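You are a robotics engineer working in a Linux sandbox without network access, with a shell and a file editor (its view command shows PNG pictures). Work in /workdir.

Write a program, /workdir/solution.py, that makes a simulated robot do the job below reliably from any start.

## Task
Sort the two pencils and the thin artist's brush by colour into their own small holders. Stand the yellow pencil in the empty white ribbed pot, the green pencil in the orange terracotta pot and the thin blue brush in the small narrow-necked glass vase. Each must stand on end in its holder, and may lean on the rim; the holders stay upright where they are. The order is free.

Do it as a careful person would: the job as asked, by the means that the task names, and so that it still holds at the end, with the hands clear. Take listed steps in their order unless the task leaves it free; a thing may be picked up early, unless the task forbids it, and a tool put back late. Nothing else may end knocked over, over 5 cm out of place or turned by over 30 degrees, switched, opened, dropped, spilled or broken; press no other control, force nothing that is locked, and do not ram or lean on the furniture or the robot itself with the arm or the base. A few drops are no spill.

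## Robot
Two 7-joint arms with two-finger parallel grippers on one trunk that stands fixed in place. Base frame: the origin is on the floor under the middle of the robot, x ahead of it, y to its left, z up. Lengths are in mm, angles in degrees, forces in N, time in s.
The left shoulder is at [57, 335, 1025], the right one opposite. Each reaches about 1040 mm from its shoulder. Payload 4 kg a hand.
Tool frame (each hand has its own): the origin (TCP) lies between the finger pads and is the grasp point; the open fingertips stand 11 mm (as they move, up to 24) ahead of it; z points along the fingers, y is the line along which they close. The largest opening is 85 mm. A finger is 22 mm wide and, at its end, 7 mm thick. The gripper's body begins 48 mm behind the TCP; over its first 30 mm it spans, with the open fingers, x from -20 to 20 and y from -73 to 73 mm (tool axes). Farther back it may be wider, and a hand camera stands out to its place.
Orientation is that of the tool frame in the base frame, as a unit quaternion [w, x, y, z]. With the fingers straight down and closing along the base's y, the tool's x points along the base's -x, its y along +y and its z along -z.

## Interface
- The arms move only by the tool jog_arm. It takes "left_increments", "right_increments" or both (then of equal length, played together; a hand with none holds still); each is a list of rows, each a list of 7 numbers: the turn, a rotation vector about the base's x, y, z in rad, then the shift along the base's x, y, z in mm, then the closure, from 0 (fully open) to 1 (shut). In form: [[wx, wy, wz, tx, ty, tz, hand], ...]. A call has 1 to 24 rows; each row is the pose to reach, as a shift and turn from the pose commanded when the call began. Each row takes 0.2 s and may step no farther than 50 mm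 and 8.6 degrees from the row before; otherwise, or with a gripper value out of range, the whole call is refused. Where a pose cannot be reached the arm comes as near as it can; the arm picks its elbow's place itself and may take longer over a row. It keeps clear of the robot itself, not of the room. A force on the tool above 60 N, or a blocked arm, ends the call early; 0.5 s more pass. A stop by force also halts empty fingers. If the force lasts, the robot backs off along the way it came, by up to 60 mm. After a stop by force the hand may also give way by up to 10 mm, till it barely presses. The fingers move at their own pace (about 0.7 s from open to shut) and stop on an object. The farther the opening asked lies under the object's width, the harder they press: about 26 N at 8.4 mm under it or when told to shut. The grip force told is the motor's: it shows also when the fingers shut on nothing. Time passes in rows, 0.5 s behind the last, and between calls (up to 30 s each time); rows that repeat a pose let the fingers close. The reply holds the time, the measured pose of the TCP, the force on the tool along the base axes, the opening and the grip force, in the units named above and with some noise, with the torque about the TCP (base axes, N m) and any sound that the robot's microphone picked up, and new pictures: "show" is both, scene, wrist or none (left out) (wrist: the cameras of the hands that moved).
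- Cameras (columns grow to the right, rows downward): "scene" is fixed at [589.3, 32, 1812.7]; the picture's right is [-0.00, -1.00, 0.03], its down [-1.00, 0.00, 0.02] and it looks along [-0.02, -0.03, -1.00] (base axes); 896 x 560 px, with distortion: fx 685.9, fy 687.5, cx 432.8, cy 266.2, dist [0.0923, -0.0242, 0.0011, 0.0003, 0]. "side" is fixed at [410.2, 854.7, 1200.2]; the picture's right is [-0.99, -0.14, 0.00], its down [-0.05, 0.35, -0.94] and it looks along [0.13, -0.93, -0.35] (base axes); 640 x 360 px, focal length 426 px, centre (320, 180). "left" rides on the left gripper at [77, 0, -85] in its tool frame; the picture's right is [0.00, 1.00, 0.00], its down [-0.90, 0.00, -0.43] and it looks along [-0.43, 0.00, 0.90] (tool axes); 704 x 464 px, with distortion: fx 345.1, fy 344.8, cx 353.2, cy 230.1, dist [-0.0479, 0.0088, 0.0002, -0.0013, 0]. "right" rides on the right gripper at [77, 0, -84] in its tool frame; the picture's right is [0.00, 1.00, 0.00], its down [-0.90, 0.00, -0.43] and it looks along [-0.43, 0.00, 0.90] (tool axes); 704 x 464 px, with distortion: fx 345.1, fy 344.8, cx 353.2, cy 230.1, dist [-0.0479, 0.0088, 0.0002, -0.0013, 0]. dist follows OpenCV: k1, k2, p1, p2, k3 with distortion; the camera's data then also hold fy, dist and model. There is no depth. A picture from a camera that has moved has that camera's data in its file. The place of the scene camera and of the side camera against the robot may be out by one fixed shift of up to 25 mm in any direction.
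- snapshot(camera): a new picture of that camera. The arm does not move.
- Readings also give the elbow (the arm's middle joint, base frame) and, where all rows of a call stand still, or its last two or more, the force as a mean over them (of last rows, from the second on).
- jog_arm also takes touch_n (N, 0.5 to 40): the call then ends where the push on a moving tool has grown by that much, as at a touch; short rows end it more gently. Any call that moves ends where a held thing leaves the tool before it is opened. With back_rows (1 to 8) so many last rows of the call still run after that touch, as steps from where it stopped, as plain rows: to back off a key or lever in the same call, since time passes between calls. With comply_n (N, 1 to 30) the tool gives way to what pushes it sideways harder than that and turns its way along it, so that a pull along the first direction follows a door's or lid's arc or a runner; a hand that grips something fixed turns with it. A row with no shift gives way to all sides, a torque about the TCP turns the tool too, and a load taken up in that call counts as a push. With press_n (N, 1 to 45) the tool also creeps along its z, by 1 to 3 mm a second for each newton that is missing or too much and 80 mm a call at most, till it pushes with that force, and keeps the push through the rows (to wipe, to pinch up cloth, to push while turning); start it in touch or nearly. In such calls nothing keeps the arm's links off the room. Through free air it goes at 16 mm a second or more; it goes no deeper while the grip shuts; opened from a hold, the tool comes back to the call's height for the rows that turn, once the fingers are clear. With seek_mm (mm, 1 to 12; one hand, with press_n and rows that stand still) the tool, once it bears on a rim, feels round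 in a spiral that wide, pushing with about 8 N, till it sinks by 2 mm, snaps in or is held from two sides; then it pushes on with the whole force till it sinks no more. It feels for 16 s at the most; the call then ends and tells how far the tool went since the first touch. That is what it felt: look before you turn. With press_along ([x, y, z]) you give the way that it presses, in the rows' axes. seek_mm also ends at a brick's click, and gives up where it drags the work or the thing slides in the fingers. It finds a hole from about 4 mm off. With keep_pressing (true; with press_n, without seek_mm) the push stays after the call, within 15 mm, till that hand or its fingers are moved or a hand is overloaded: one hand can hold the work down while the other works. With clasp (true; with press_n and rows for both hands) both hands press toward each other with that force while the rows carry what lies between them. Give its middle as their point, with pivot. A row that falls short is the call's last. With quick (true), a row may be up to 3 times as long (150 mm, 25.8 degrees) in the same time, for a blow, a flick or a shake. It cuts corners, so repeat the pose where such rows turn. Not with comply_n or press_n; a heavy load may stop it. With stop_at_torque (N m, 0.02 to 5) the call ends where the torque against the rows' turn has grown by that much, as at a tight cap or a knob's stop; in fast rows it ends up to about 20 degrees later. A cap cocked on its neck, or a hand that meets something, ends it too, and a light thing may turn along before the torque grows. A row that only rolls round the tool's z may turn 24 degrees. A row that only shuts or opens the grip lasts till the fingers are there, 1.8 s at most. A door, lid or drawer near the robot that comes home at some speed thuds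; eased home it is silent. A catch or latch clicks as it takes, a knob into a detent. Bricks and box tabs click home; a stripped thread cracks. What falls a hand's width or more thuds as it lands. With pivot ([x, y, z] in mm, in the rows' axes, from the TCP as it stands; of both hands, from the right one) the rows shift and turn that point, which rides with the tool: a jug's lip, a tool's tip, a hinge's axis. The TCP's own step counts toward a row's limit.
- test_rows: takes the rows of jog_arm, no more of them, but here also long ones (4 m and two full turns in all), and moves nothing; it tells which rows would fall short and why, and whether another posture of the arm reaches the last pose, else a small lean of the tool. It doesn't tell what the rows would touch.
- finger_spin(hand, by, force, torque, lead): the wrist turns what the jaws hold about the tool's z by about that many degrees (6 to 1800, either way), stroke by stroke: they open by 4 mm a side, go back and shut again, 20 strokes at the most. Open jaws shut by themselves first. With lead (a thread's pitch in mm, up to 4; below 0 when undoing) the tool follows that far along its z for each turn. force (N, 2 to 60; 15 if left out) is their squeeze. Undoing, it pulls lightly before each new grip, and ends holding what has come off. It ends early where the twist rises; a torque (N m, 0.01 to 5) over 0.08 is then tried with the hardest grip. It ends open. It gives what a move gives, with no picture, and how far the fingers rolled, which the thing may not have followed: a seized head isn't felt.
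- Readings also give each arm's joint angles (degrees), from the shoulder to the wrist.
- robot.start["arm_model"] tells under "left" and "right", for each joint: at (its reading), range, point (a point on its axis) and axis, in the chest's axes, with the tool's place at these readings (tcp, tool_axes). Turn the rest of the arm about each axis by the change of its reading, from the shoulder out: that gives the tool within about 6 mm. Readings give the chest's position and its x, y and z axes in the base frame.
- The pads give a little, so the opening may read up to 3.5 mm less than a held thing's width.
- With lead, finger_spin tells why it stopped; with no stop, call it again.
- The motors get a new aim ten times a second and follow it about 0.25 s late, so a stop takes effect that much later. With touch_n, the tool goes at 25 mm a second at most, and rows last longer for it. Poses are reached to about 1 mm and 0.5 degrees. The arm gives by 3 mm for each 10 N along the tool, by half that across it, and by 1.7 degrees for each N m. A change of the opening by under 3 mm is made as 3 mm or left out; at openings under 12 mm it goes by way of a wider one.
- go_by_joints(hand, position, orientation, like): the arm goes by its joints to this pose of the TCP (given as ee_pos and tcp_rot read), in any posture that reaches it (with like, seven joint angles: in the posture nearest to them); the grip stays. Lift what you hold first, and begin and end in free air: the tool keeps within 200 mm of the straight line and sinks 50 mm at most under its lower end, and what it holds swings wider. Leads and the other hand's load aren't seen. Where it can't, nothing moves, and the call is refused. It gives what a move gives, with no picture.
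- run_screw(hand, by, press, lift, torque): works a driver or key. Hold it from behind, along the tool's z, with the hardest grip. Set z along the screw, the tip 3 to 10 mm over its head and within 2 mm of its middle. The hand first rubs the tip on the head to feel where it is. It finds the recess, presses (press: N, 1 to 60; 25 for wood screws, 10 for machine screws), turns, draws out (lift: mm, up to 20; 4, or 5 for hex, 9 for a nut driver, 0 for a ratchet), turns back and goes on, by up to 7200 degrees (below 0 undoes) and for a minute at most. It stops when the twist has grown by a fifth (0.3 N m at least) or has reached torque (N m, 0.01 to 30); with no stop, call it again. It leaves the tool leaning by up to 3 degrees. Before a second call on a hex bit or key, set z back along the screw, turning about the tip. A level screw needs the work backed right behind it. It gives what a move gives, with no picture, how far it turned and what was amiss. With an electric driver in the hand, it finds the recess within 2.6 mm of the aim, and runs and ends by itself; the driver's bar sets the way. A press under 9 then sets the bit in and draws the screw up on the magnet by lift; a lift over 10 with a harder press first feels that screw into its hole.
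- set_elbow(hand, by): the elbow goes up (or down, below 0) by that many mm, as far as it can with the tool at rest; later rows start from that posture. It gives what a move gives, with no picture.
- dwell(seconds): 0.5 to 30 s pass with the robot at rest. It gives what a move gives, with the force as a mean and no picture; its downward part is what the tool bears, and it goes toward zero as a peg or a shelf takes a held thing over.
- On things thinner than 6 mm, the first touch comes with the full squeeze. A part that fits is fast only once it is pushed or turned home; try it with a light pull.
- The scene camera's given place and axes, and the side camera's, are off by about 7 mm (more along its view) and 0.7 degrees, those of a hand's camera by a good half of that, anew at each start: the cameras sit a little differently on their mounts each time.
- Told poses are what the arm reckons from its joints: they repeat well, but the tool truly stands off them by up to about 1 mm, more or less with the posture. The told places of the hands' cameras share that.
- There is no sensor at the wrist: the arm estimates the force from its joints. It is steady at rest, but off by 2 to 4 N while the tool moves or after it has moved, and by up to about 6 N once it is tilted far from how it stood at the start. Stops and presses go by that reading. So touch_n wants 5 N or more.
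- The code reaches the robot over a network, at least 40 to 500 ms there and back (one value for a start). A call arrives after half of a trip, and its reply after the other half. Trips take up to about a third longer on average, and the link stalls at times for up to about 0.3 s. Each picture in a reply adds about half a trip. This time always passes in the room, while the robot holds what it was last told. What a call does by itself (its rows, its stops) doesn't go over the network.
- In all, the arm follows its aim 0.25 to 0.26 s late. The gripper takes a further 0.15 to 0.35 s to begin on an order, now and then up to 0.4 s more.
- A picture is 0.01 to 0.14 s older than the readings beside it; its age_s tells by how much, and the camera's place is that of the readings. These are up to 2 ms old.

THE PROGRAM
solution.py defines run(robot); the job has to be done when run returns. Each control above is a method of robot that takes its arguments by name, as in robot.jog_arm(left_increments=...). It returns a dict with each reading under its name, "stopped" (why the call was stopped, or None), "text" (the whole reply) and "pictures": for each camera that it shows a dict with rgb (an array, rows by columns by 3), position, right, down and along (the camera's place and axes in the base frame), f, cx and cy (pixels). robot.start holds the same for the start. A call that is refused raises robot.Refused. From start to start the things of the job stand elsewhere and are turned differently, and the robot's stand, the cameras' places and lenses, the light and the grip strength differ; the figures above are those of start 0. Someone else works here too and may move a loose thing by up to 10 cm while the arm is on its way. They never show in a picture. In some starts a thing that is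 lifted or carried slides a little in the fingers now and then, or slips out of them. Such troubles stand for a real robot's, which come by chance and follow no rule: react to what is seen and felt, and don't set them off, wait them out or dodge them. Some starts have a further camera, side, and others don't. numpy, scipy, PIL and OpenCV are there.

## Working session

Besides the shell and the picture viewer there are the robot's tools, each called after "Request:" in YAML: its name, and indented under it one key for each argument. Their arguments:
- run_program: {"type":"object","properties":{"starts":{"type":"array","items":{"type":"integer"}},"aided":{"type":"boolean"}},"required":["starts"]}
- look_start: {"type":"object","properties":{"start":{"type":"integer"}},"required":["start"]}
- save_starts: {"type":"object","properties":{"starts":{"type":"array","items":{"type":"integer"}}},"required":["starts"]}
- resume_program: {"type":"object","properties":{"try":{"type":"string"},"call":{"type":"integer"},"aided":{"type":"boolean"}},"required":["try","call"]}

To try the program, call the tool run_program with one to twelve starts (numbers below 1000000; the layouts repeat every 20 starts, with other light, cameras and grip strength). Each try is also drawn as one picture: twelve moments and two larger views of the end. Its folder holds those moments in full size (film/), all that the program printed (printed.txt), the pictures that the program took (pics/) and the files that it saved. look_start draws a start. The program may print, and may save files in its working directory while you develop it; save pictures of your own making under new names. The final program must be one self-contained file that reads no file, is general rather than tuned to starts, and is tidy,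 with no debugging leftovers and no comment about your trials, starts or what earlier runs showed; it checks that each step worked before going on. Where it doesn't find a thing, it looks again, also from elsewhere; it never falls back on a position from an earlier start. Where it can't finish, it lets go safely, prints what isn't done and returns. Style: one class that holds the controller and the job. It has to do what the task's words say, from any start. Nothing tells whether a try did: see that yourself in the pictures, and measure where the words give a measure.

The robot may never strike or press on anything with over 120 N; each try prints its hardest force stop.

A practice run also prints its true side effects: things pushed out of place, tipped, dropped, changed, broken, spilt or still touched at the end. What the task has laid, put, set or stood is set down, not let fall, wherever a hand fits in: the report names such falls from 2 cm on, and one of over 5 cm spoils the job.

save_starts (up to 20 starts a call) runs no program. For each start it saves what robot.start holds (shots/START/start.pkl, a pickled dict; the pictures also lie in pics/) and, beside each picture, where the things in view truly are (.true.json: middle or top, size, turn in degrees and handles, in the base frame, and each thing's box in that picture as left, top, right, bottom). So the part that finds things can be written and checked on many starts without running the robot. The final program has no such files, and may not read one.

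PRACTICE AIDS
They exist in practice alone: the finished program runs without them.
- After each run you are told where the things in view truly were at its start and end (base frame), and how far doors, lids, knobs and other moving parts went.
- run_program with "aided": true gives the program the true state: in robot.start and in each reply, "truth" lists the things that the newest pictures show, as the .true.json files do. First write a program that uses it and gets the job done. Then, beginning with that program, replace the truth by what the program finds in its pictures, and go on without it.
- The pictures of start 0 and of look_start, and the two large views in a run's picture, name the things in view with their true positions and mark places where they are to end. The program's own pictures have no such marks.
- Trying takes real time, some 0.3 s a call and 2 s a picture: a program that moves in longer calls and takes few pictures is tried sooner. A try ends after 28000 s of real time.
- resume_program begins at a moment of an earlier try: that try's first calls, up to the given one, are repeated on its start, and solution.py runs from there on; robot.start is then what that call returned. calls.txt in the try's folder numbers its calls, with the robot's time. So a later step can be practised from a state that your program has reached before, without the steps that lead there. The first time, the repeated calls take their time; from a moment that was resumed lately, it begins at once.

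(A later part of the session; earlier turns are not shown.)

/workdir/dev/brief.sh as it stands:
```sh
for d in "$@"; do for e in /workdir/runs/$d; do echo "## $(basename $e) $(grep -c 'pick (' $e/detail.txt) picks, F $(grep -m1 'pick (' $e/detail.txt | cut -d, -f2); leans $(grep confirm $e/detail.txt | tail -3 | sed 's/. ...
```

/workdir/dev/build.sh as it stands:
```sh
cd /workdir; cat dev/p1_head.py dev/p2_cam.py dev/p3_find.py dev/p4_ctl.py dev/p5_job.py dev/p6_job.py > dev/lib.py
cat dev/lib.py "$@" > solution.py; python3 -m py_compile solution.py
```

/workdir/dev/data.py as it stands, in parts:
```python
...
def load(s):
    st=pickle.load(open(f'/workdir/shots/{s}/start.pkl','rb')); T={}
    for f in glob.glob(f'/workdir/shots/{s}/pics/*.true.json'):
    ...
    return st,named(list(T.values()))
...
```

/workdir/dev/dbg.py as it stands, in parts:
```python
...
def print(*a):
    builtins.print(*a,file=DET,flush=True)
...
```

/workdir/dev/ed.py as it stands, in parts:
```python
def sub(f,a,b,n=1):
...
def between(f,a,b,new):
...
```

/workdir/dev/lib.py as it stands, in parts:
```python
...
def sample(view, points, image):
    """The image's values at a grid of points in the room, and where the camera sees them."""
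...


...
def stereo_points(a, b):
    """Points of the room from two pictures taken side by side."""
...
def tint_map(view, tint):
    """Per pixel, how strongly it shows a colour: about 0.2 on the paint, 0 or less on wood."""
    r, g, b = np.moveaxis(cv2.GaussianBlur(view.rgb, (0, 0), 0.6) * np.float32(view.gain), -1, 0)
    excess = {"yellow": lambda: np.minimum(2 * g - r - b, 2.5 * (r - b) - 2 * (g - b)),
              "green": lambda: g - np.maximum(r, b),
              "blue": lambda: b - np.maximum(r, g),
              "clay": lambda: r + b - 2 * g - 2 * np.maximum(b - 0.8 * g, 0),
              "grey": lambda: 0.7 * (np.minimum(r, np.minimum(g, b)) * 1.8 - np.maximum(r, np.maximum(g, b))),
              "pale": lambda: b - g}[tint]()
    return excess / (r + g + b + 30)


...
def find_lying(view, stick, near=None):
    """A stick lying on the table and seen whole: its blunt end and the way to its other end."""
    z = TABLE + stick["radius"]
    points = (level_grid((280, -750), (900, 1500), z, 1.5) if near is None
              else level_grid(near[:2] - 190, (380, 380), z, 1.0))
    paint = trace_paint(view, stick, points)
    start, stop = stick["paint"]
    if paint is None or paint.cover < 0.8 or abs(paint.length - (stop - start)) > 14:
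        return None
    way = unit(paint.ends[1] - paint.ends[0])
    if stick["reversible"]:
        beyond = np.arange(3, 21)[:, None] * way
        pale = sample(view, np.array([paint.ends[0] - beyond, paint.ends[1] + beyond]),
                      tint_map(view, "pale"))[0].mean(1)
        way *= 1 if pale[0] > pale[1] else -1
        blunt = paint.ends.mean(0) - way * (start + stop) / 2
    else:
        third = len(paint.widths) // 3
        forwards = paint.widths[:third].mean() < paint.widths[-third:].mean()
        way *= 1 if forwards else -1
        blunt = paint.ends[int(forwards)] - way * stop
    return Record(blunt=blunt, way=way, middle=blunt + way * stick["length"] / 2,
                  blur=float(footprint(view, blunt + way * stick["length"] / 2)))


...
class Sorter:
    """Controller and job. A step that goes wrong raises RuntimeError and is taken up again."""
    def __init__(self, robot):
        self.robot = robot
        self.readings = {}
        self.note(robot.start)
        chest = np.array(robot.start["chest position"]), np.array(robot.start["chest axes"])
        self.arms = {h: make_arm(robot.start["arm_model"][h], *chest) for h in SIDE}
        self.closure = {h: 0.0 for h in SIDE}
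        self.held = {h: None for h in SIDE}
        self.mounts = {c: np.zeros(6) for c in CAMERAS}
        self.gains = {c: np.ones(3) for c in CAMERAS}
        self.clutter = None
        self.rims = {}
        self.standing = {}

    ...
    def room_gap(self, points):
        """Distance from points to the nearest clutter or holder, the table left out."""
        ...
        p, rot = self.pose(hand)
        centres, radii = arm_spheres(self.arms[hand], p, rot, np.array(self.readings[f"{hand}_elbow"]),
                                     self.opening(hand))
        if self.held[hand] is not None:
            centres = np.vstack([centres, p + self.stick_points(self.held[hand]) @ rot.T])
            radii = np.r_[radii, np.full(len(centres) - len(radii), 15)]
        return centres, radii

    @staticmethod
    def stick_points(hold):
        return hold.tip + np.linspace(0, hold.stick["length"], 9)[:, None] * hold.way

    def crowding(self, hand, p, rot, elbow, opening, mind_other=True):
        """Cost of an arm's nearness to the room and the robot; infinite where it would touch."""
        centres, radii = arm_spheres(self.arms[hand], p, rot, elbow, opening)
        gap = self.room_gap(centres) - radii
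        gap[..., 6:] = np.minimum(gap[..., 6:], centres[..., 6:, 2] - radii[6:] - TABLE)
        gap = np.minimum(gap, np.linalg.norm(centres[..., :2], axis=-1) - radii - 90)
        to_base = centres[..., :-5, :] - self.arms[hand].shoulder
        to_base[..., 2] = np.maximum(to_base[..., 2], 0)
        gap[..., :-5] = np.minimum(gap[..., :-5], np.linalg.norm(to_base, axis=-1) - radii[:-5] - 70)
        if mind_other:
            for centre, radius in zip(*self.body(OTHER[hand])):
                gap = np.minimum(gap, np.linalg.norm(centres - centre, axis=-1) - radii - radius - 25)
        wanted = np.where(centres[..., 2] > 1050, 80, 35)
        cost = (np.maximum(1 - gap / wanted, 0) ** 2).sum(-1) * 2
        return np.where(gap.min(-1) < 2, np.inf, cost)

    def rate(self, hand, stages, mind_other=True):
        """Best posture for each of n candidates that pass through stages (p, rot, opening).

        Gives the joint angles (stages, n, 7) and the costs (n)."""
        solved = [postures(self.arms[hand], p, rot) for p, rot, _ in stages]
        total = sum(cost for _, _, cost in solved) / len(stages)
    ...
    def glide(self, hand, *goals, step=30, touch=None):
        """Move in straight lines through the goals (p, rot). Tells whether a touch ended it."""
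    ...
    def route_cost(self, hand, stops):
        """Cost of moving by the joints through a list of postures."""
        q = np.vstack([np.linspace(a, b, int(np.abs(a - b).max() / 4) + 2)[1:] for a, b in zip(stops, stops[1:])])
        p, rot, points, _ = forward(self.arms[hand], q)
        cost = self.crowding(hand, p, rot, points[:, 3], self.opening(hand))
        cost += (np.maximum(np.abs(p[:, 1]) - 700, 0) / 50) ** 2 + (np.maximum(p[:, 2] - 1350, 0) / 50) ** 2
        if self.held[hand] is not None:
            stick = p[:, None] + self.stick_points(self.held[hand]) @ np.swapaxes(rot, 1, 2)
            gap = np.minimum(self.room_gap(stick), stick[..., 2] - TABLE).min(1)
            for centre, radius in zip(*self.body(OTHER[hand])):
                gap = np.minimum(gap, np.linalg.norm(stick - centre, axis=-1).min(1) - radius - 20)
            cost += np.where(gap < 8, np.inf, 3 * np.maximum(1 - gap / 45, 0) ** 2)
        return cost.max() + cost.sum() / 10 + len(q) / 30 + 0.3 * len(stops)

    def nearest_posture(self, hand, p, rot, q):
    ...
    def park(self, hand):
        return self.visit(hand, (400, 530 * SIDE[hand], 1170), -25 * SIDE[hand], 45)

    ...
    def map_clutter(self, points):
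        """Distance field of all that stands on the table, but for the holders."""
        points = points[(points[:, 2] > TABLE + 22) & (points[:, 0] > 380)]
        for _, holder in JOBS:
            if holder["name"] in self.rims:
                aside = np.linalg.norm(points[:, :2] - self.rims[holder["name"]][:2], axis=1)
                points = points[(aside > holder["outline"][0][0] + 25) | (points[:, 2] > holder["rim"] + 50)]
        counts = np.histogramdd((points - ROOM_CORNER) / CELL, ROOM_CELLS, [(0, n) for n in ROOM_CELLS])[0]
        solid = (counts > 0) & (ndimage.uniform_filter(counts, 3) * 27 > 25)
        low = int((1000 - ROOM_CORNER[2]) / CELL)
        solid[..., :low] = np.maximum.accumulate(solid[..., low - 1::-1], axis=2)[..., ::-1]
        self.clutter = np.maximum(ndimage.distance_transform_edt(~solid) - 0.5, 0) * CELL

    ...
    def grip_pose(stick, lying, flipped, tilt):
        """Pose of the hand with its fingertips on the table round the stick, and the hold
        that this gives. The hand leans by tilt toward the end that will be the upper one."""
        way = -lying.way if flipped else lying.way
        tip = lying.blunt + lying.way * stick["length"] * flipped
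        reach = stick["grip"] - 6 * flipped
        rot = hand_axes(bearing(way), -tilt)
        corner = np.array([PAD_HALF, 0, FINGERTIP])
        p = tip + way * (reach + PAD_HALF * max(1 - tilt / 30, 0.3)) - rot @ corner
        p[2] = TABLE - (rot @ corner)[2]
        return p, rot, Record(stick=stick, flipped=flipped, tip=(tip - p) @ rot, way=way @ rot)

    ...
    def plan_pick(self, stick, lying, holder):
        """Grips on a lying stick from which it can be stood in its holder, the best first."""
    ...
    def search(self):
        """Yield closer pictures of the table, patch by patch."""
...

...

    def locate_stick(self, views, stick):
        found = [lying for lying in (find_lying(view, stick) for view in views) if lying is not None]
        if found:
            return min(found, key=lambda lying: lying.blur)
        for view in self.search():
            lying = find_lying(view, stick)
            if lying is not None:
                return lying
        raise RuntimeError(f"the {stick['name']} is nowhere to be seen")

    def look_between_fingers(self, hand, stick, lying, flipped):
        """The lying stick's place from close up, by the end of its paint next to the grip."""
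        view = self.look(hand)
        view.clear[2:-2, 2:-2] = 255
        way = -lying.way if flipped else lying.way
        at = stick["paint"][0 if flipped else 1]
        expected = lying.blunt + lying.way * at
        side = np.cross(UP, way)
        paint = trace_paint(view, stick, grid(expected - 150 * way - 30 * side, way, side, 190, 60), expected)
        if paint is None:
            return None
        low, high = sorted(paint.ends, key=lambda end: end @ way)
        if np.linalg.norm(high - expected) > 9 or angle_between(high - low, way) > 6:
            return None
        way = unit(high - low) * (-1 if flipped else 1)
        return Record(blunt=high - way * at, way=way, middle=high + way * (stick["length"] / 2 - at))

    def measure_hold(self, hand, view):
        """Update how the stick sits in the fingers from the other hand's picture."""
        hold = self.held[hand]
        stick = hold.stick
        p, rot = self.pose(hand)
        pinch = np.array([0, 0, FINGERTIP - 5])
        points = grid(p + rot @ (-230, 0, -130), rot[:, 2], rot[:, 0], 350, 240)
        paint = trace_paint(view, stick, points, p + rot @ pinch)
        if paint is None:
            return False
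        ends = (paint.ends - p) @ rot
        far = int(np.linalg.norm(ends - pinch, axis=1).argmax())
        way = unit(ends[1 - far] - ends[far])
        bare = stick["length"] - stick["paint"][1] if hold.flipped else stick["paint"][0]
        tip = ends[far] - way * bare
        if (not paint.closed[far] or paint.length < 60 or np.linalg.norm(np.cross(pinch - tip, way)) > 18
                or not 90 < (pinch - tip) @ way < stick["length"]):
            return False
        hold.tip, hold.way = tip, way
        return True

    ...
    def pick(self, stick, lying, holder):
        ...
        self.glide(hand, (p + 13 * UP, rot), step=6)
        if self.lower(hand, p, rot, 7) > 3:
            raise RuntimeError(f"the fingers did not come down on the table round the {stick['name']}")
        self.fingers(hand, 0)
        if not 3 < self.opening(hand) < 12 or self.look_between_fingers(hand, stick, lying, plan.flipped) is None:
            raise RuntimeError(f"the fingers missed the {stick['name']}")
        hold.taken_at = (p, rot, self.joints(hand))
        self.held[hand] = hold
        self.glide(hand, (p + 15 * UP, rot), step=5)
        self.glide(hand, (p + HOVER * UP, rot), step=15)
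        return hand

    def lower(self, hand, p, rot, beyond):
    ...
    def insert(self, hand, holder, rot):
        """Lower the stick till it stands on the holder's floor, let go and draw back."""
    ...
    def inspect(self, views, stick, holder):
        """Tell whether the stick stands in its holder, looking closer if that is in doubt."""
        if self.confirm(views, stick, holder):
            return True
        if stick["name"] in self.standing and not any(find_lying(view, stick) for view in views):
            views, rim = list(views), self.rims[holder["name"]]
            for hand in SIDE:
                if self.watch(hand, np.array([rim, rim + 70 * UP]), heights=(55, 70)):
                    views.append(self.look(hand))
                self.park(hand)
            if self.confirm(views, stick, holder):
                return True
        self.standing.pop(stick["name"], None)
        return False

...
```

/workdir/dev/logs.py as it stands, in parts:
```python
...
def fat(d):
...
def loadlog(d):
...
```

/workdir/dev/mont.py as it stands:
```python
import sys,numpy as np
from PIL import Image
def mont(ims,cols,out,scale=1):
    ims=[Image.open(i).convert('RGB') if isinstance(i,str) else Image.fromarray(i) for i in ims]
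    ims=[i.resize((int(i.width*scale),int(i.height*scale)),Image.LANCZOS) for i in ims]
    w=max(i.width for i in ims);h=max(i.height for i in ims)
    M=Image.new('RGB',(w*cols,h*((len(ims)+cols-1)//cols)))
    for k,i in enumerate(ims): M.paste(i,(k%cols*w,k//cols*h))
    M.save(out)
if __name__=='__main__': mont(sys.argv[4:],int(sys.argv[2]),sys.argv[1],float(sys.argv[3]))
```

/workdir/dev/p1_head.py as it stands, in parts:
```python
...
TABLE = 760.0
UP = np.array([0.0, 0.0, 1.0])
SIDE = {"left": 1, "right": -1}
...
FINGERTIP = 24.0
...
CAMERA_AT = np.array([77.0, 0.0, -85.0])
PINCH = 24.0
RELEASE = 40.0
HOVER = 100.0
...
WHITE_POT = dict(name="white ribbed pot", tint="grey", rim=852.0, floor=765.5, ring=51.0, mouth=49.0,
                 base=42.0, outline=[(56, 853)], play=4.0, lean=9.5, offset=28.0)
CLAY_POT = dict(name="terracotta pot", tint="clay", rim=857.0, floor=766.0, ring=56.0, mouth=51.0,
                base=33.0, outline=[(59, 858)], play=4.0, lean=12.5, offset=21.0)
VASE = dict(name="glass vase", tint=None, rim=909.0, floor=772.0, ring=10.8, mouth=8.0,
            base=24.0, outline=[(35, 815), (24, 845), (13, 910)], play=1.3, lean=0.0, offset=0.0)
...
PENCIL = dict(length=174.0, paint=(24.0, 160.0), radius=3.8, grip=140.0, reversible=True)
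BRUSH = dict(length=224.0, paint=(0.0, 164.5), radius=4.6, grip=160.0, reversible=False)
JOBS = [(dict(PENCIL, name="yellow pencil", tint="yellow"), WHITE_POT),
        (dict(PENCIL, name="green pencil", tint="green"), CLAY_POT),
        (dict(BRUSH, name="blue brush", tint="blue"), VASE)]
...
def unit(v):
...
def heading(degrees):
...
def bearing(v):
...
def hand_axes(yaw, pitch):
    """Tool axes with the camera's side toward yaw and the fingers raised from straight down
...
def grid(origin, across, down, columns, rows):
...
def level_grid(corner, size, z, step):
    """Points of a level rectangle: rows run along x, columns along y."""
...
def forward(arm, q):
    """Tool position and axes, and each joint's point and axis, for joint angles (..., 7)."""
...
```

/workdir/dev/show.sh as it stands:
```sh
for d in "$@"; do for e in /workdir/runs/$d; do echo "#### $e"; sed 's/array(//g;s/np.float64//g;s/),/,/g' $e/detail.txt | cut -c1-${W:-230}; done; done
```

```bash
cd /workdir; sh dev/brief.sh '012*'; grep -h "lower\|confirm.*array" runs/012_start{1,4}/detail.txt | sed 's/array//' | cut -c1-100 | awk '{printf "%s | ", $0} END{print ""}'; python3 dev/logs.py 012_start3 | tr -d "'" | cut -c900-
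```

```text
## 012_start1 3 picks, F  29.8; leans 10 35 7 
 108.2 pick raised the yellow pencil is not where it was seen
## 012_start3 3 picks, F  32.8; leans  363.4 confirm ('green', False)  363.4 confirm ('blue', False) 3 
 217.9 pick raised there is no way to grip the green pencil
 217.9 pick raised there is no way to grip the green pencil
 321.1 pick raised there is no way to grip the green pencil
 341.6 pick raised there is no way to grip the green pencil
 363.4 pick raised there is no way to grip the green pencil
Not done: the green pencil does not stand in the terracotta pot.
## 012_start4 3 picks, F  32.9; leans 12 38 3 
## 012_start5 4 picks, F  25.8; leans 5 12 3 
 232.4 pick raised there is no way to grip the green pencil
   go differs left [ 52.2  -0.8   0.  105.1  24.1  34.7   1. ] [  8.1   0.7 -44.4 103.6  25.3  35.4   0.2]
 395.0 pick raised the blue brush has slipped out of the fingers
## 012_start6 3 picks, F  38.3; leans 9 30 8 
 177.2 pick raised the green pencil has slipped out of the fingers
 276.0 pick raised the blue brush has slipped out of the fingers
## 012_start7 3 picks, F  27.5; leans 6 36 8 
 147.1 lower (-0.1, [2.6, -0.7, 2.5]) |  169.5 lower (0.0, [3.9, -0.5, 0.5]) |  176.2 lower (-2.8, [0.4, 0.2, 1.5]) |  201.4 confirm ('yellow', (([832.1, 144.1, 851.3]), 10)) |  220.7 lower (-0.1, [-2.4, 0.2, 5.8]) |  241.5 lower (0.0, [2.8, -1.2, 1.6]) |  248.1 lower (-1.6, [2.8, -0.6, 0.1]) |  272.3 confirm ('yellow', (([831.9, 144. , 850.5]), 12)) |  272.3 confirm ('green', (([737.9, -33.3, 838.8]), 33)) |  289.5 lower (-0.0, [2.1, 0.4, 1.2]) |  311.7 lower (0.0, [-2.9, 1.5, 0.9]) |  320.0 lower (16.7, [-1.6, 0.7, 1.1]) |  346.9 confirm ('yellow', (([832.1, 144.1, 851.3]), 10)) |  346.9 confirm ('green', (([736.2, -33.9, 837.5]), 35)) |  346.9 confirm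 ('blue', (([ 655.5, -223.8,  883.1]), 7)) |  115.4 lower (0.2, [-1.3, 1.1, 2.7]) |  137.4 lower (0.0, [-1.3, 6.8, -2.4]) |  144.5 lower (-4.4, [0.0, 6.4, -0.8]) |  163.4 confirm ('yellow', (([772.2,  27.7, 850.6]), 12)) |  179.6 lower (0.2, [-1.2, -0.8, 0.9]) |  206.7 lower (0.0, [-1.6, 0.8, 3.9]) |  213.6 lower (-0.9, [-0.5, 0.8, 3.4]) |  233.8 confirm ('yellow', (([771. ,  24.9, 851.5]), 9)) |  233.8 confirm ('green', (([741.4, -71.9, 835. ]), 38)) |  249.1 lower (0.1, [-0.4, 0.6, 0.3]) |  279.0 lower (0.0, [-0.2, 1.6, 2.6]) |  287.2 lower (1.0, [0.1, 0.2, 3.5]) |  307.1 confirm ('yellow', (([772.2,  27.7, 850.6]), 12)) |  307.1 confirm ('green', (([741.4, -71.9, 835. ]), 38)) |  307.1 confirm ('blue', (([ 451.4, -375.8,  883.8]), 3)) | 
 (36, s, overview, 217.9), (37, l, overview, 217.9), (38, r, overview, 217.9), (39, s, overview, 217.9), (40, l, pick, 234.8), (41, l, look_between_fingers, 237.2), (42, l, look_between_fingers, 242.8), (43, r, aim, 257.2), (44, r, aim, 258.8), (45, r, aim, 260.1), (46, r, aim, 261.3), (47, r, insert, 264.7), (48, l, overview, 302.1), (49, r, overview, 302.1), (50, s, overview, 302.1), (51, l, inspect, 308.8), (52, r, inspect, 318.6), (53, l, overview, 321.1), (54, r, overview, 321.1), (55, s, overview, 321.1), (56, l, inspect, 329.6), (57, r, inspect, 339.2), (58, l, overview, 341.6), (59, r, overview, 341.6), (60, s, overview, 341.6), (61, l, inspect, 351.0), (62, r, inspect, 361.2), (63, l, overview, 363.4), (64, r, overview, 363.4), (65, s, overview, 363.4), (66, l, inspect, 370.8), (67, r, inspect, 380.4)]
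```

```bash
cd /workdir; W=150 sh dev/show.sh 012_start3 | sed -n '/^ 1[5-9][0-9].* locate_stick/,$p' | grep -v check_rim | head -50; W=150 sh dev/show.sh 012_start5 | grep -B6 -A3 "no way"; python3 dev/logs.py 012_start3 3 0.7 48 49 50 51 52 47
```

```text
 152.8 locate_stick ('green', '[543.1  61.3 763.8] -131.5')
 152.8 plan_pick [('l', 0, 10, 1.2, ('l', 0, 20, 1.4, ('r', 0, 20, 2.0, ('r', 0, 10, 2.1)]
 167.0 lower (0.7, [0.5, 0.6, 1.5])
 172.4 pick ('left', 32.3, 'w=6.6 tip [-134.8   45.8] ang 80.0 mid [542.8  62.2 864.6]')
 179.1 carry ('w=6.6 tip [-134.8   45.8] ang 80.0 mid [821.8  -0.1 971.5]', [0.84, -0.38, -0.38])
 183.0 measure_hold (True, 'w=6.6 tip [-135.3   43.4] ang 81.2 mid [821.2   0.6 971.9]', [[821, 1, 973]], 28)
 184.4 measure_hold (True, 'w=6.6 tip [-135.3   43.9] ang 80.8 mid [822.1   3.2 957.9]', [[823, 4, 959]], 29)
 187.8 lower (0.0, [0.6, 0.4, -0.8])
 194.2 lower (-1.0, [2.3, 0.0, -0.3])
 217.9 confirm ('yellow', ([864.8, 167.8, 851. ], 11))
 217.9 confirm ('green', False)
 217.9 confirm ('blue', False)
 217.9 locate_stick ('green', '[1035.7  662.5  763.8] -90.4')
 217.9 plan_pick []
 217.9 pick raised there is no way to grip the green pencil
Trying again: there is no way to grip the green pencil.
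 217.9 confirm ('yellow', ([865.1, 170.9, 851.2], 10))
 217.9 confirm ('green', False)
 217.9 confirm ('blue', False)
 217.9 locate_stick ('green', '[1035.9  662.5  763.8] -90.1')
 217.9 plan_pick []
 217.9 pick raised there is no way to grip the green pencil
Trying again: there is no way to grip the green pencil.
 217.9 confirm ('yellow', ([864.8, 167.8, 851. ], 11))
 217.9 confirm ('green', False)
 217.9 confirm ('blue', False)
 217.9 locate_stick ('blue', '[656.1  36.4 764.6] 74.7')
 217.9 plan_pick [('l', 0, 30, 8.5, ('l', 0, 20, 8.5, ('l', 0, 10, 9.8, ('l', 0, 0, 12.1)]
 240.6 lower (1.0, [0.4, 2.0, 0.2])
 245.9 pick ('left', 32.6, 'w=8.2 tip [-132.7  101.7] ang 60.0 mid [656.1  27.1 864.6]')
 254.4 carry ('w=8.2 tip [-132.7  101.7] ang 60.0 mid [ 619.5 -342.4 1054. ]', [0.79, -0.35, -0.5])
 257.2 measure_hold (True, 'w=8.2 tip [-125.9  100.3] ang 59.2 mid [ 620.5 -342.3 1060.6]', [[620, -341, 1058]], 43)
 258.8 measure_hold (True, 'w=8.2 tip [-126.6  100.8] ang 59.0 mid [ 623.  -340.9 1036.7]', [[623, -340, 1034]], 44)
 260.1 measure_hold (True, 'w=8.2 tip [-125.7  100. ] ang 59.2 mid [ 622.7 -344.7 1037.4]', [[623, -344, 1034]], 45)
 261.3 measure_hold (True, 'w=8.2 tip [-126.3  100.8] ang 59.1 mid [ 623.7 -341.4 1036. ]', [[623, -340, 1033]], 46)
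 264.7 lower (0.0, [0.9, -1.1, 2.5])
 278.8 lower (2.5, [0.8, -1.5, 1.4])
 302.1 confirm ('yellow', ([865.1, 170.9, 851.2], 10))
 302.1 confirm ('green', False)
 302.1 confirm ('blue', False)
 321.1 confirm ('blue', ([ 620.8, -341.5,  883.9], 3))
 321.1 locate_stick ('green', '[1036.3  652.   763.8] 89.8')
 321.1 plan_pick []
 321.1 pick raised there is no way to grip the green pencil
Trying again: there is no way to grip the green pencil.
 321.1 confirm ('yellow', ([864.9, 167.7, 852.1], 6))
 321.1 confirm ('green', False)
 321.1 confirm ('blue', False)
 341.6 confirm ('blue', ([ 621.6, -340.9,  883.1], 7))
 341.6 locate_stick ('green', '[1036.8  662.5  763.8] -90.0')
 208.8 lower (1.1, [3.7, -2.3, 2.8])
 232.4 confirm ('yellow', ([840.8, 148.3, 850.2], 13))
 232.4 confirm ('green', False)
 232.4 confirm ('blue', False)
 232.4 locate_stick ('green', '[983.2 651.5 763.8] 90.4')
 232.4 plan_pick []
 232.4 pick raised there is no way to grip the green pencil
Trying again: there is no way to grip the green pencil.
 232.4 confirm ('yellow', ([840.8, 148.3, 850.2], 13))
 232.4 confirm ('green', ([773.1, -36.1, 850.1], 15))
 232.4 confirm ('blue', False)
```

View /workdir/v.png

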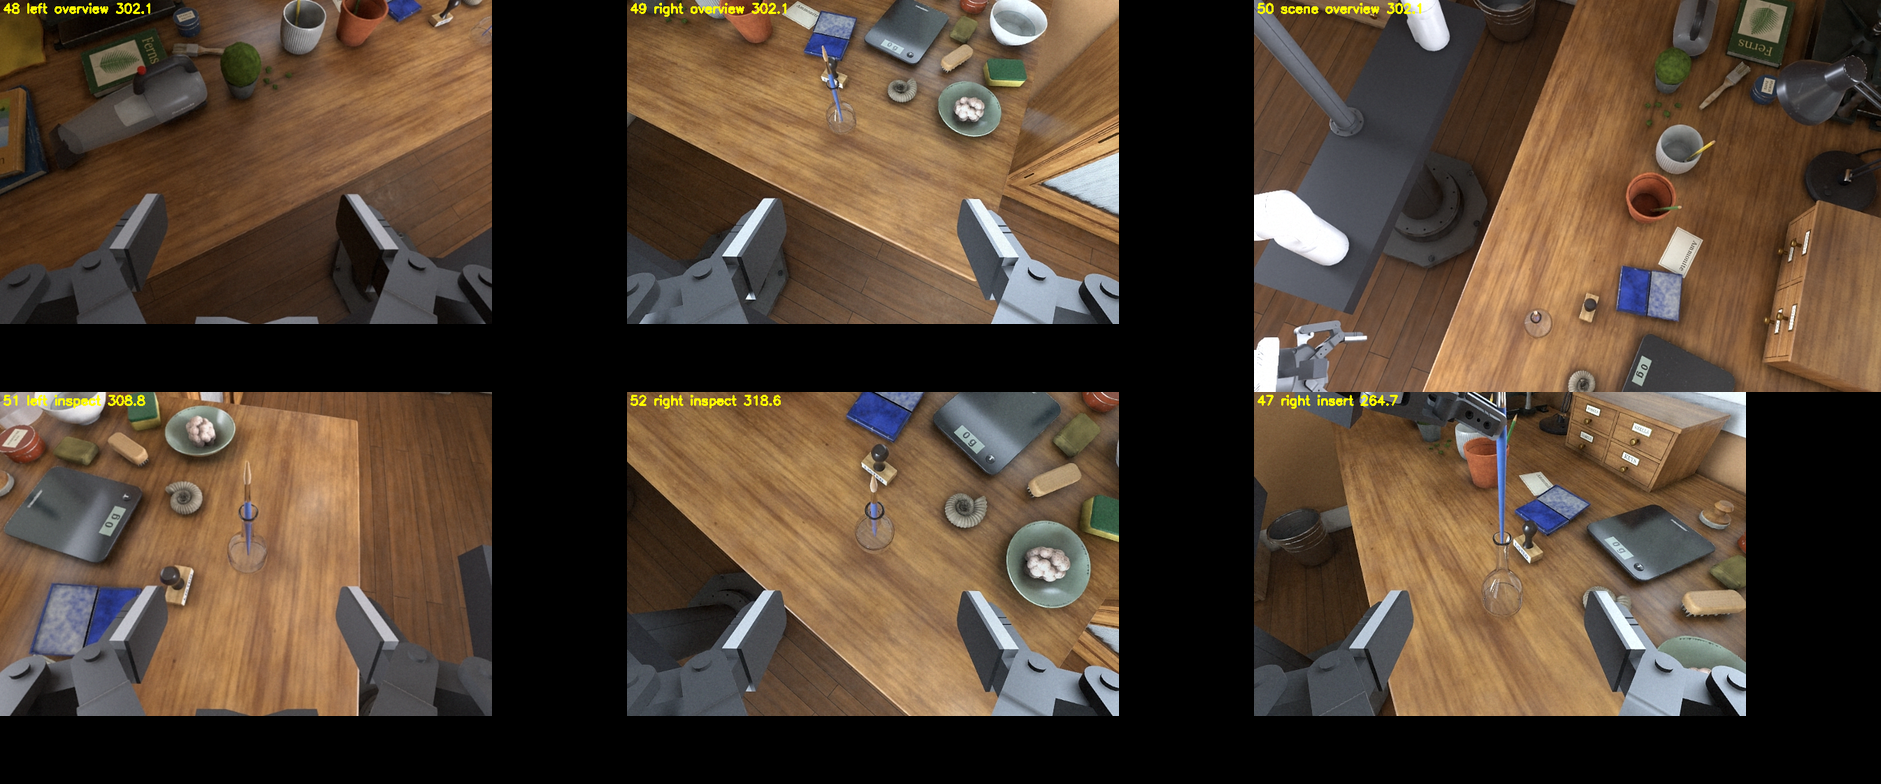

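```bash
cd /workdir; W=150 sh dev/show.sh 012_start1 | sed -n "/'blue', '\[/,\$p" | head -16; grep -n "" runs/012_start1/calls.txt | awk '$2>305 && $2<330' | cut -d: -f2 | tr '\n' ';'; echo; grep -n "" runs/012_start3/calls.txt | awk '$2>260 && $2<285' | cut -d: -f2| tr '\n' ';'; grep -h "lower" runs/012*/detail.txt | awk '{print $3}' | tr -d '(,' | tr '\n' ' '
```

```text
 272.3 locate_stick ('blue', '[ 509.6 -186.   764.6] -55.3')
 272.3 plan_pick [('r', 0, 20, 3.7, ('r', 0, 10, 3.8, ('r', 0, 0, 5.4, ('r', 0, 30, 5.4)]
 289.5 lower (-0.0, [2.1, 0.4, 1.2])
 295.4 pick ('right', 30.6, 'w=8.5 tip [-144.4   75.7] ang 70.0 mid [ 506.8 -182.2  864.5]')
 301.7 carry ('w=8.5 tip [-144.4   75.7] ang 70.0 mid [ 655.4 -222.2 1050.5]', [0.47, -0.81, -0.34])
 305.8 check_rim [ 656.8 -223.2  909. ]
 305.8 measure_hold (True, 'w=8.5 tip [-126.7   74.1] ang 68.7 mid [ 656.2 -224.6 1067.5]', [[655, -223, 1055]], 42)
 307.8 check_rim [ 656.8 -223.2  909. ]
 307.8 measure_hold (True, 'w=8.5 tip [-122.9   73.3] ang 68.4 mid [ 656.4 -223.6 1040.3]', [[655, -222, 1024]], 43)
 311.7 lower (0.0, [-2.9, 1.5, 0.9])
 311.7 check_rim [ 656.8 -223.4  909. ]
 320.0 lower (16.7, [-1.6, 0.7, 1.1])
 346.9 confirm ('yellow', ([832.1, 144.1, 851.3], 10))
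 346.9 confirm ('green', ([736.2, -33.9, 837.5], 35))
 346.9 confirm ('blue', ([ 655.5, -223.8,  883.1], 7))
128 305.8 s go_by_joints;129 306.0 s snapshot;130 307.8 s jog_arm;131 308.0 s snapshot;132 311.7 s jog_arm;133 311.9 s snapshot;134 317.0 s jog_arm;135 318.7 s jog_arm;136 320.0 s jog_arm;137 322.5 s jog_arm;138 325.4 s jog_arm;139 328.1 s jog_arm;
124 260.1 s jog_arm;125 260.2 s snapshot;126 261.3 s jog_arm;127 261.4 s snapshot;128 264.7 s jog_arm;129 264.8 s snapshot;130 266.1 s jog_arm;131 271.5 s jog_arm;132 276.9 s jog_arm;133 278.8 s jog_arm;134 281.3 s jog_arm;135 284.1 s jog_arm;-0.1 0.0 -2.8 -0.1 0.0 -1.6 -0.0 0.0 16.7 0.7 0.0 -2.3 0.7 0.0 -1.0 1.0 0.0 2.5 0.2 0.0 -4.4 0.2 0.0 -0.9 0.1 0.0 1.0 -0.1 0.0 -4.1 -0.0 0.0 1.1 -0.2 0.7 -0.0 -0.0 0.0 1.5 0.4 0.0 -5.0 -0.0 -0.2 0.0 -1.5 -0.2 -0.1 0.0 5.4 -0.3 0.0 -2.9 -0.5 0.0 -3.4 0.1 0.0 1.5 
```

```bash
cd /workdir; cat > dev/holdview.py <<'E'
import sys; sys.path.insert(0,'/workdir/dev')
from logs import *
ims=[]
for a in sys.argv[1:]:
    d,ns=a.split(':'); V=loadlog(d)['views']
    for n in ns.split(','):
        v=V[int(n)]; h=[k for k in SIDE if v.held[k]][0]; H=v.held[h]; p,R=v.poses[h]
        w=R@H['way']; s=np.cross(R[:,1],w); tip=p+R@H['tip']
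        pts=grid(tip+w*230-s*45,s*.5,-w*.5,180,600)
        rgb=sample(v,pts,v.rgb)[0]; t=sample(v,pts,tint_map(v,H['stick']['tint']))[0]
        t=np.dstack([np.uint8(np.clip((t+.15)/0.4,0,1)*255)]*3); im=np.hstack([rgb,t]); im[460,::4]=(255,0,0); ims.append(im)
cv2.imwrite('/workdir/v.png',np.hstack(ims)[...,::-1])
E
python3 dev/holdview.py 012_start1:42,43,44 012_start3:44 011_start2:125
```

```text
(no output)
```

View /workdir/v.png

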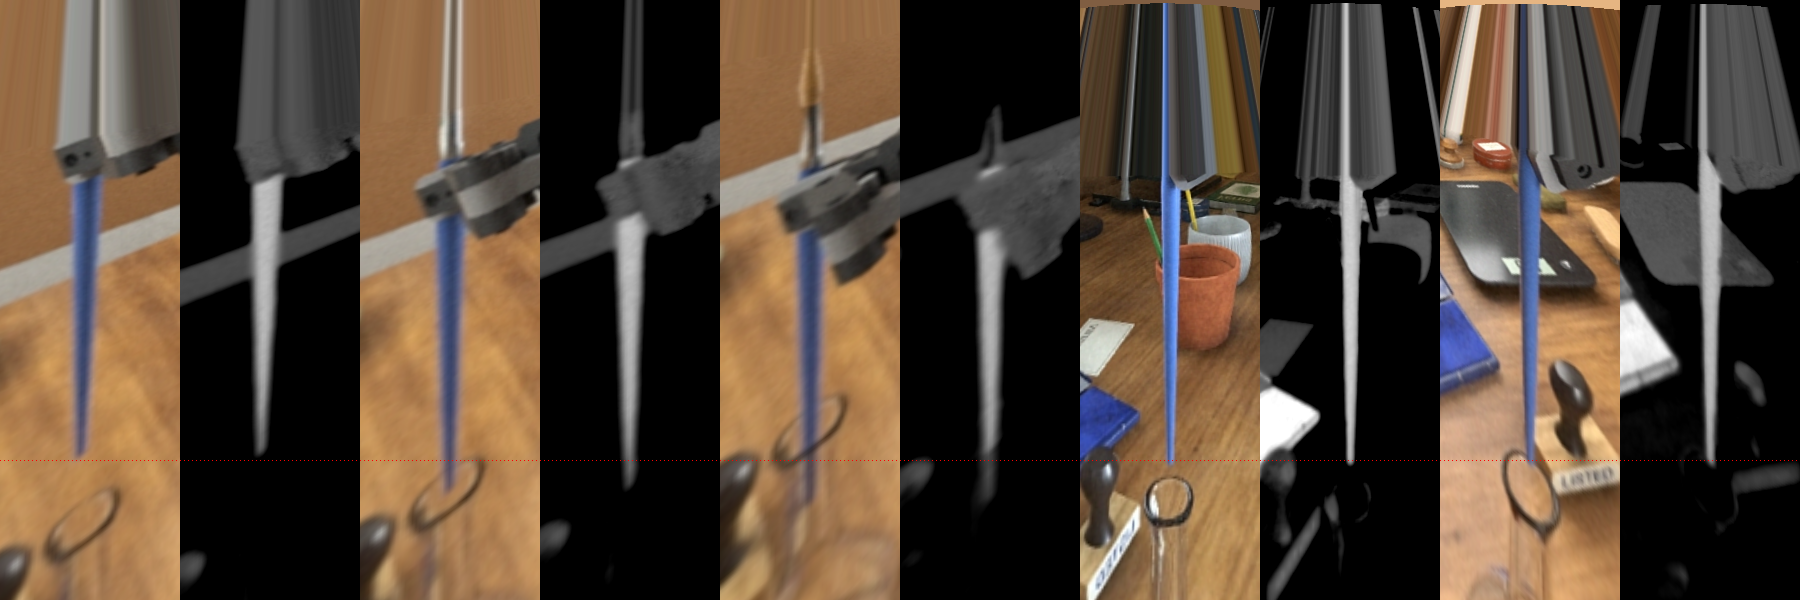

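```bash
cd /workdir; python3 - <<'E'
import sys; sys.path.insert(0,'dev')
from logs import *
ims=[]
for d in ('011_start0','012_start1','012_start3','012_start5','012_start6','011_start2'):
    L=loadlog(d); S=L['survey']
    pairs=[(a,b) for a,b in zip(S,S[1:]) if a.camera==b.camera and 55<np.linalg.norm(a.position-b.position)<65]
    P=np.vstack([stereo_points(*p) for p in pairs]); T=P[np.abs(P[:,2]-TABLE)<8]; T=T[np.abs(T[:,1])<350]
    h=np.histogram(T[:,0],np.arange(250,600,10))[0]
    print(d,len(pairs),np.percentile(T[:,0],[0.05,0.2,1]),h[:24])
    pts=level_grid((300,-500),(400,1000),TABLE,2); im=sample(S[-1],pts,S[-1].rgb)[0].copy()
    im[int((np.percentile(T[:,0],0.2)-300)/2),::3]=(0,255,255)
    for x in (350,400,450): im[(x-300)//2,:20]=(255,0,0)
    ims.append(im)
cv2.imwrite('v.png',np.vstack([np.hstack(ims[:3]),np.hstack(ims[3:])])[...,::-1])
E
```

```text
011_start0 4 [412.2 423.5 434.6] [   0    0    0    0    0    0    0    0    0    0    0    0    0    0   17   67   76 1091 1495 1826 1832 1686 1541 1845]
012_start1 4 [382.7 385.2 393.1] [   0    0    0    0    0    0    0    0    0    0    0    0    0 1232 2514 2693 2561 2577 2336 1998 2047 2042 1956 1958]
012_start3 4 [413.1 420.5 429.4] [   0    0    0    0    0    0    0    0    0    0    0    0    0    0    1   40  269 1516 2005 2353 2197 1890 1900 2028]
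012_start5 4 [381.7 384.1 392. ] [   0    0    0    0    0    0    0    0    0    0    0    0   10 1605 3062 2964 2581 2706 2578 2366 2348 2243 2209 2237]
012_start6 4 [380.1 382.7 394.9] [   0    0    0    0    0    0    0    0    0    0    0    0  100 1274 2041 2706 2763 2598 2434 2356 2144 2151 1958 1987]
011_start2 5 [422.1 424.2 432.1] [   0    0    0    0    0    0    0    0    0    0    0    0    0    0    0    0   29 1721 2457 2325 2367 2130 2135 2046]
```

View /workdir/v.png

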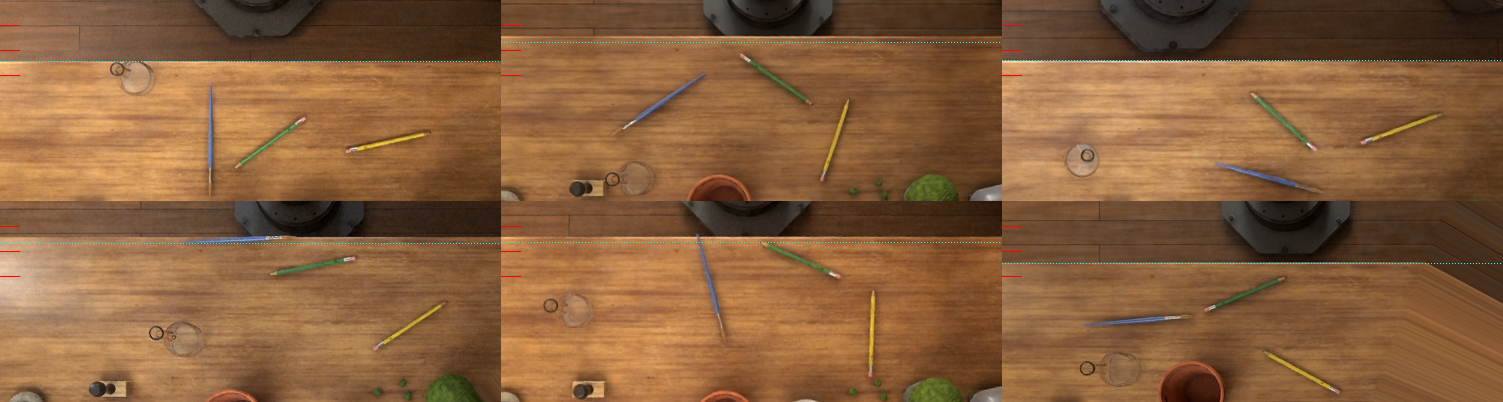

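```bash
cd /workdir; python3 - <<'E'
import sys; sys.path.insert(0,'/workdir/dev')
from ed import *
sub('p1_head.py',"base=33.0, outline=[(59, 858)], play=4.0, lean=12.5, offset=21.0","base=35.0, outline=[(59, 858)], play=3.0, lean=10.5, offset=27.0")
sub('p1_head.py',"outline=[(56, 853)], play=4.0","outline=[(56, 853)], play=3.0")
sub('p1_head.py',"grip=160.0","grip=163.0")
sub('p4_ctl.py',"(400, 530 * SIDE[hand], 1170), -25 * SIDE[hand], 45)","(410, 480 * SIDE[hand], 1180), -45 * SIDE[hand], 60)")
sub('p4_ctl.py',"        self.clutter = None\n","        self.clutter = None\n        self.front = 0.0\n")
sub('p4_ctl.py','''        """Distance field of all that stands on the table, but for the holders."""
''','''        """The table's front edge, and a distance field of all on it but for the holders."""
        self.front = np.percentile(points[np.abs(points[:, 2] - TABLE) < 8, 0], 0.2)
''')
sub('p4_ctl.py','''            cost += np.where(gap < 8, np.inf, 3 * np.maximum(1 - gap / 45, 0) ** 2)
''','''            cost += np.where(gap < 8, np.inf, 3 * np.maximum(1 - gap / 45, 0) ** 2)
            cost += np.maximum(self.front + 60 - stick[..., 0].mean(1), 0) / 40
''')
sub('p3_find.py','''    way = unit(paint.ends[1] - paint.ends[0])
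    if stick["reversible"]:''','''    way = unit(paint.ends[1] - paint.ends[0])
    flanks = np.linspace(*paint.ends, 30) + np.array([[[10]], [[-10]]]) * np.cross(UP, way)
    if (sample(view, flanks, tint_map(view, "wood"))[0] > 0.03).mean(1).min() < 0.4:
        return None
    if stick["reversible"]:''')
sub('p3_find.py','''              "pale": lambda: b - g}''','''              "wood": lambda: np.minimum(r - g, g - b),
              "pale": lambda: b - g}''')
sub('p3_find.py',"level_grid((280, -750), (900, 1500), z, 1.5)","level_grid((280, -650), (800, 1300), z, 1.5)")
between('p6_job.py',"    def locate_stick","    def look_between_fingers",'''    @staticmethod
    def find_stick(views, stick):
        """The lying stick as most views show it, from the sharpest of them; or None."""
        found = [lying for lying in (find_lying(view, stick) for view in views) if lying is not None]
        return min(found, default=None, key=lambda lying: lying.blur - 10 * sum(
            np.linalg.norm(lying.middle - other.middle) < 15 for other in found))

    def locate_stick(self, views, stick):
        lying = self.find_stick(views, stick)
        if lying is not None:
            return lying
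        for view in self.search():
            lying = find_lying(view, stick)
            if lying is not None:
                return lying
        raise RuntimeError(f"the {stick['name']} is nowhere to be seen")

''')
sub('p6_job.py','''        if stick["name"] in self.standing and not any(find_lying(view, stick) for view in views):
''','''        if holder["name"] in self.rims and (stick["name"] in self.standing or not self.find_stick(views, stick)):
''')
sub('p6_job.py',"heights=(55, 70)","heights=(45, 60)")
sub('p6_job.py','''        hold.tip, hold.way = tip, way
''','''        hold.tip, hold.way = tip - way * max(hold.reach - 3 - (pinch - tip) @ way, 0), way
''')
sub('p6_job.py','''        """Update how the stick sits in the fingers from the other hand's picture."""''','''        """Update how the stick sits in the fingers from the other hand's picture.

        It may have turned or slid down; a shorter reach means that its thin end was missed."""''')
sub('p6_job.py',"        pinch = np.array([0, 0, FINGERTIP - 5])\n","")
s=open('dev/p6_job.py').read()
i=s.index("    def measure_hold"); j=s.index("    # ----",i)
s=s[:i]+s[i:j].replace("@ pinch","@ PINCH_AT").replace("(pinch ","(PINCH_AT ").replace("- pinch,","- PINCH_AT,")+s[j:]
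open('dev/p6_job.py','w').write(s)
sub('p1_head.py',"PINCH = 24.0\n","PINCH_AT = np.array([0.0, 0.0, 19.0])\nPINCH = 24.0\n")
sub('p5_job.py',"        return p, rot, Record(stick=stick, flipped=flipped, tip=(tip - p) @ rot, way=way @ rot)","""        return p, rot, Record(stick=stick, flipped=flipped, tip=(tip - p) @ rot, way=way @ rot,
                              reach=(p + rot @ PINCH_AT - tip) @ way)""")
sub('p6_job.py','''        self.glide(hand, (p + 15 * UP, rot), step=5)
        self.glide(hand, (p + HOVER * UP, rot), step=15)
        return hand
''','''        self.lift(hand, p, rot)
        return hand

    def lift(self, hand, p, rot):
        """Raise the stick; one at the table's edge is first brought in, close over the top."""
        points = self.stick_points(self.held[hand]) @ rot.T
        wanted = max(self.front + 90 - (p + points)[:, 0].mean(), 0)
        for inward in np.linspace(wanted, 0, 4):
            low = p + (inward, 0, 14)
            stages = [(at[None], rot[None], 8) for at in (low, low + (HOVER - 14) * UP)]
            if self.rate(hand, stages)[1][0] < 8 and self.room_gap(low + points).min() > 15:
                break
        self.glide(hand, (p + 14 * UP, rot), step=5)
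        self.glide(hand, (low, rot), (low + (HOVER - 14) * UP, rot), step=15)
''')
E
sh dev/build.sh dev/dbg.py dev/trace.py
cat > dev/stub.py <<'E'
import sys,glob; sys.path.insert(0,'/workdir/dev')
from lib import *
import data
np.set_printoptions(suppress=True,linewidth=200,precision=1)
def stub(n):
    st,T=data.load(n); r=Record(start=st); s=Sorter(r)
    f=sorted(glob.glob(f'/workdir/runs/*_start{n}/clutter.npz'))
    if f: s.clutter=np.load(f[-1])['c'].astype(float)
    for k,h in (('white',WHITE_POT),('terracotta',CLAY_POT),('vase',VASE)): s.rims[h['name']]=np.r_[T[k],h['rim']]
    for h in SIDE:
        p=np.array([410,480*SIDE[h],1180.]); rot=hand_axes(-45*SIDE[h],60); q,c=s.rate(h,[(p[None],rot[None],85)],False); put(s,h,q[0,0])
    s.front=420 if n in(0,2,3,18) else 375
    return s,T
def put(s,h,q):
    p,rot,pts,_=forward(s.arms[h],q)
    s.readings.update({f'{h}_ee_pos':p,f'{h}_tcp_rot':np.roll(Rotation.from_matrix(rot).as_quat(),1),f'{h}_joint angles':q,f'{h}_elbow':pts[3]})
def lying_at(stick,c,yaw):
    w=heading(yaw); m=np.r_[c[:2],TABLE+stick['radius']]; return Record(way=w,middle=m,blunt=m-w*stick['length']/2)
E
cat > dev/feas.py <<'E'
from stub import *
import time
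rng=np.random.default_rng(0)
for n in map(int,sys.argv[1:]):
    s,T=stub(n); out=[]
    for stick,holder in JOBS:
        t=T[stick['tint']]; res=[]
        while len(res)<14:
            c=np.array(t['centre'])+heading(rng.uniform(0,360))*rng.uniform(40,100); ly=lying_at(stick,c,t['yaw']+rng.uniform(-25,25))
            pts=ly.blunt+np.linspace(0,stick['length'],12)[:,None]*ly.way
            if s.room_gap(pts).min()<8 or ly.middle[0]<s.front+10: continue
            P=s.plan_pick(stick,ly,holder); res.append(P[0].cost if P else np.inf)
            if not P: out.append((stick['tint'],c[:2].round().tolist(),round(bearing(ly.way)),round(s.room_gap(pts).min())))
        print(n,stick['tint'],'none',int(np.isinf(res).sum()),'>15:',int((np.array(res)>15).sum()),'med',np.median(res).round(1),flush=True)
    print('   ',out,flush=True)
E
cd dev; (python3 feas.py 0 1 2 3 > /tmp/f1.txt & python3 feas.py 4 5 6 7 18 > /tmp/f2.txt; wait); cat /tmp/f1.txt /tmp/f2.txt | grep -v "none 0 >15: 0"
```

```text
0 yellow none 1 >15: 1 med 0.9
0 blue none 1 >15: 1 med 3.9
    [('yellow', [671.0, 282.0], 123, 19), ('blue', [668.0, -123.0], -24, 54)]
1 blue none 1 >15: 1 med 2.8
    [('blue', [546.0, -240.0], -32, 14)]
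2 yellow none 1 >15: 1 med 3.5
2 blue none 4 >15: 4 med 2.9
    [('yellow', [701.0, 54.0], -142, 29), ('blue', [571.0, -133.0], 78, 40), ('blue', [591.0, -296.0], 90, 9), ('blue', [582.0, -297.0], 105, 27), ('blue', [574.0, -159.0], 97, 15)]
3 yellow none 1 >15: 1 med 1.3
3 blue none 3 >15: 3 med 3.7
    [('yellow', [622.0, 327.0], 95, 14), ('blue', [671.0, -57.0], 63, 10), ('blue', [696.0, 1.0], 57, 9), ('blue', [658.0, -37.0], 85, 12)]
    []
    []
    []
    []
18 blue none 6 >15: 6 med 6.7
    [('blue', [508.0, -112.0], -15, 28), ('blue', [677.0, -59.0], 16, 73), ('blue', [607.0, -120.0], 12, 31), ('blue', [675.0, -85.0], -11, 46), ('blue', [598.0, -122.0], 21, 30), ('blue', [627.0, -76.0], -17, 37)]
```

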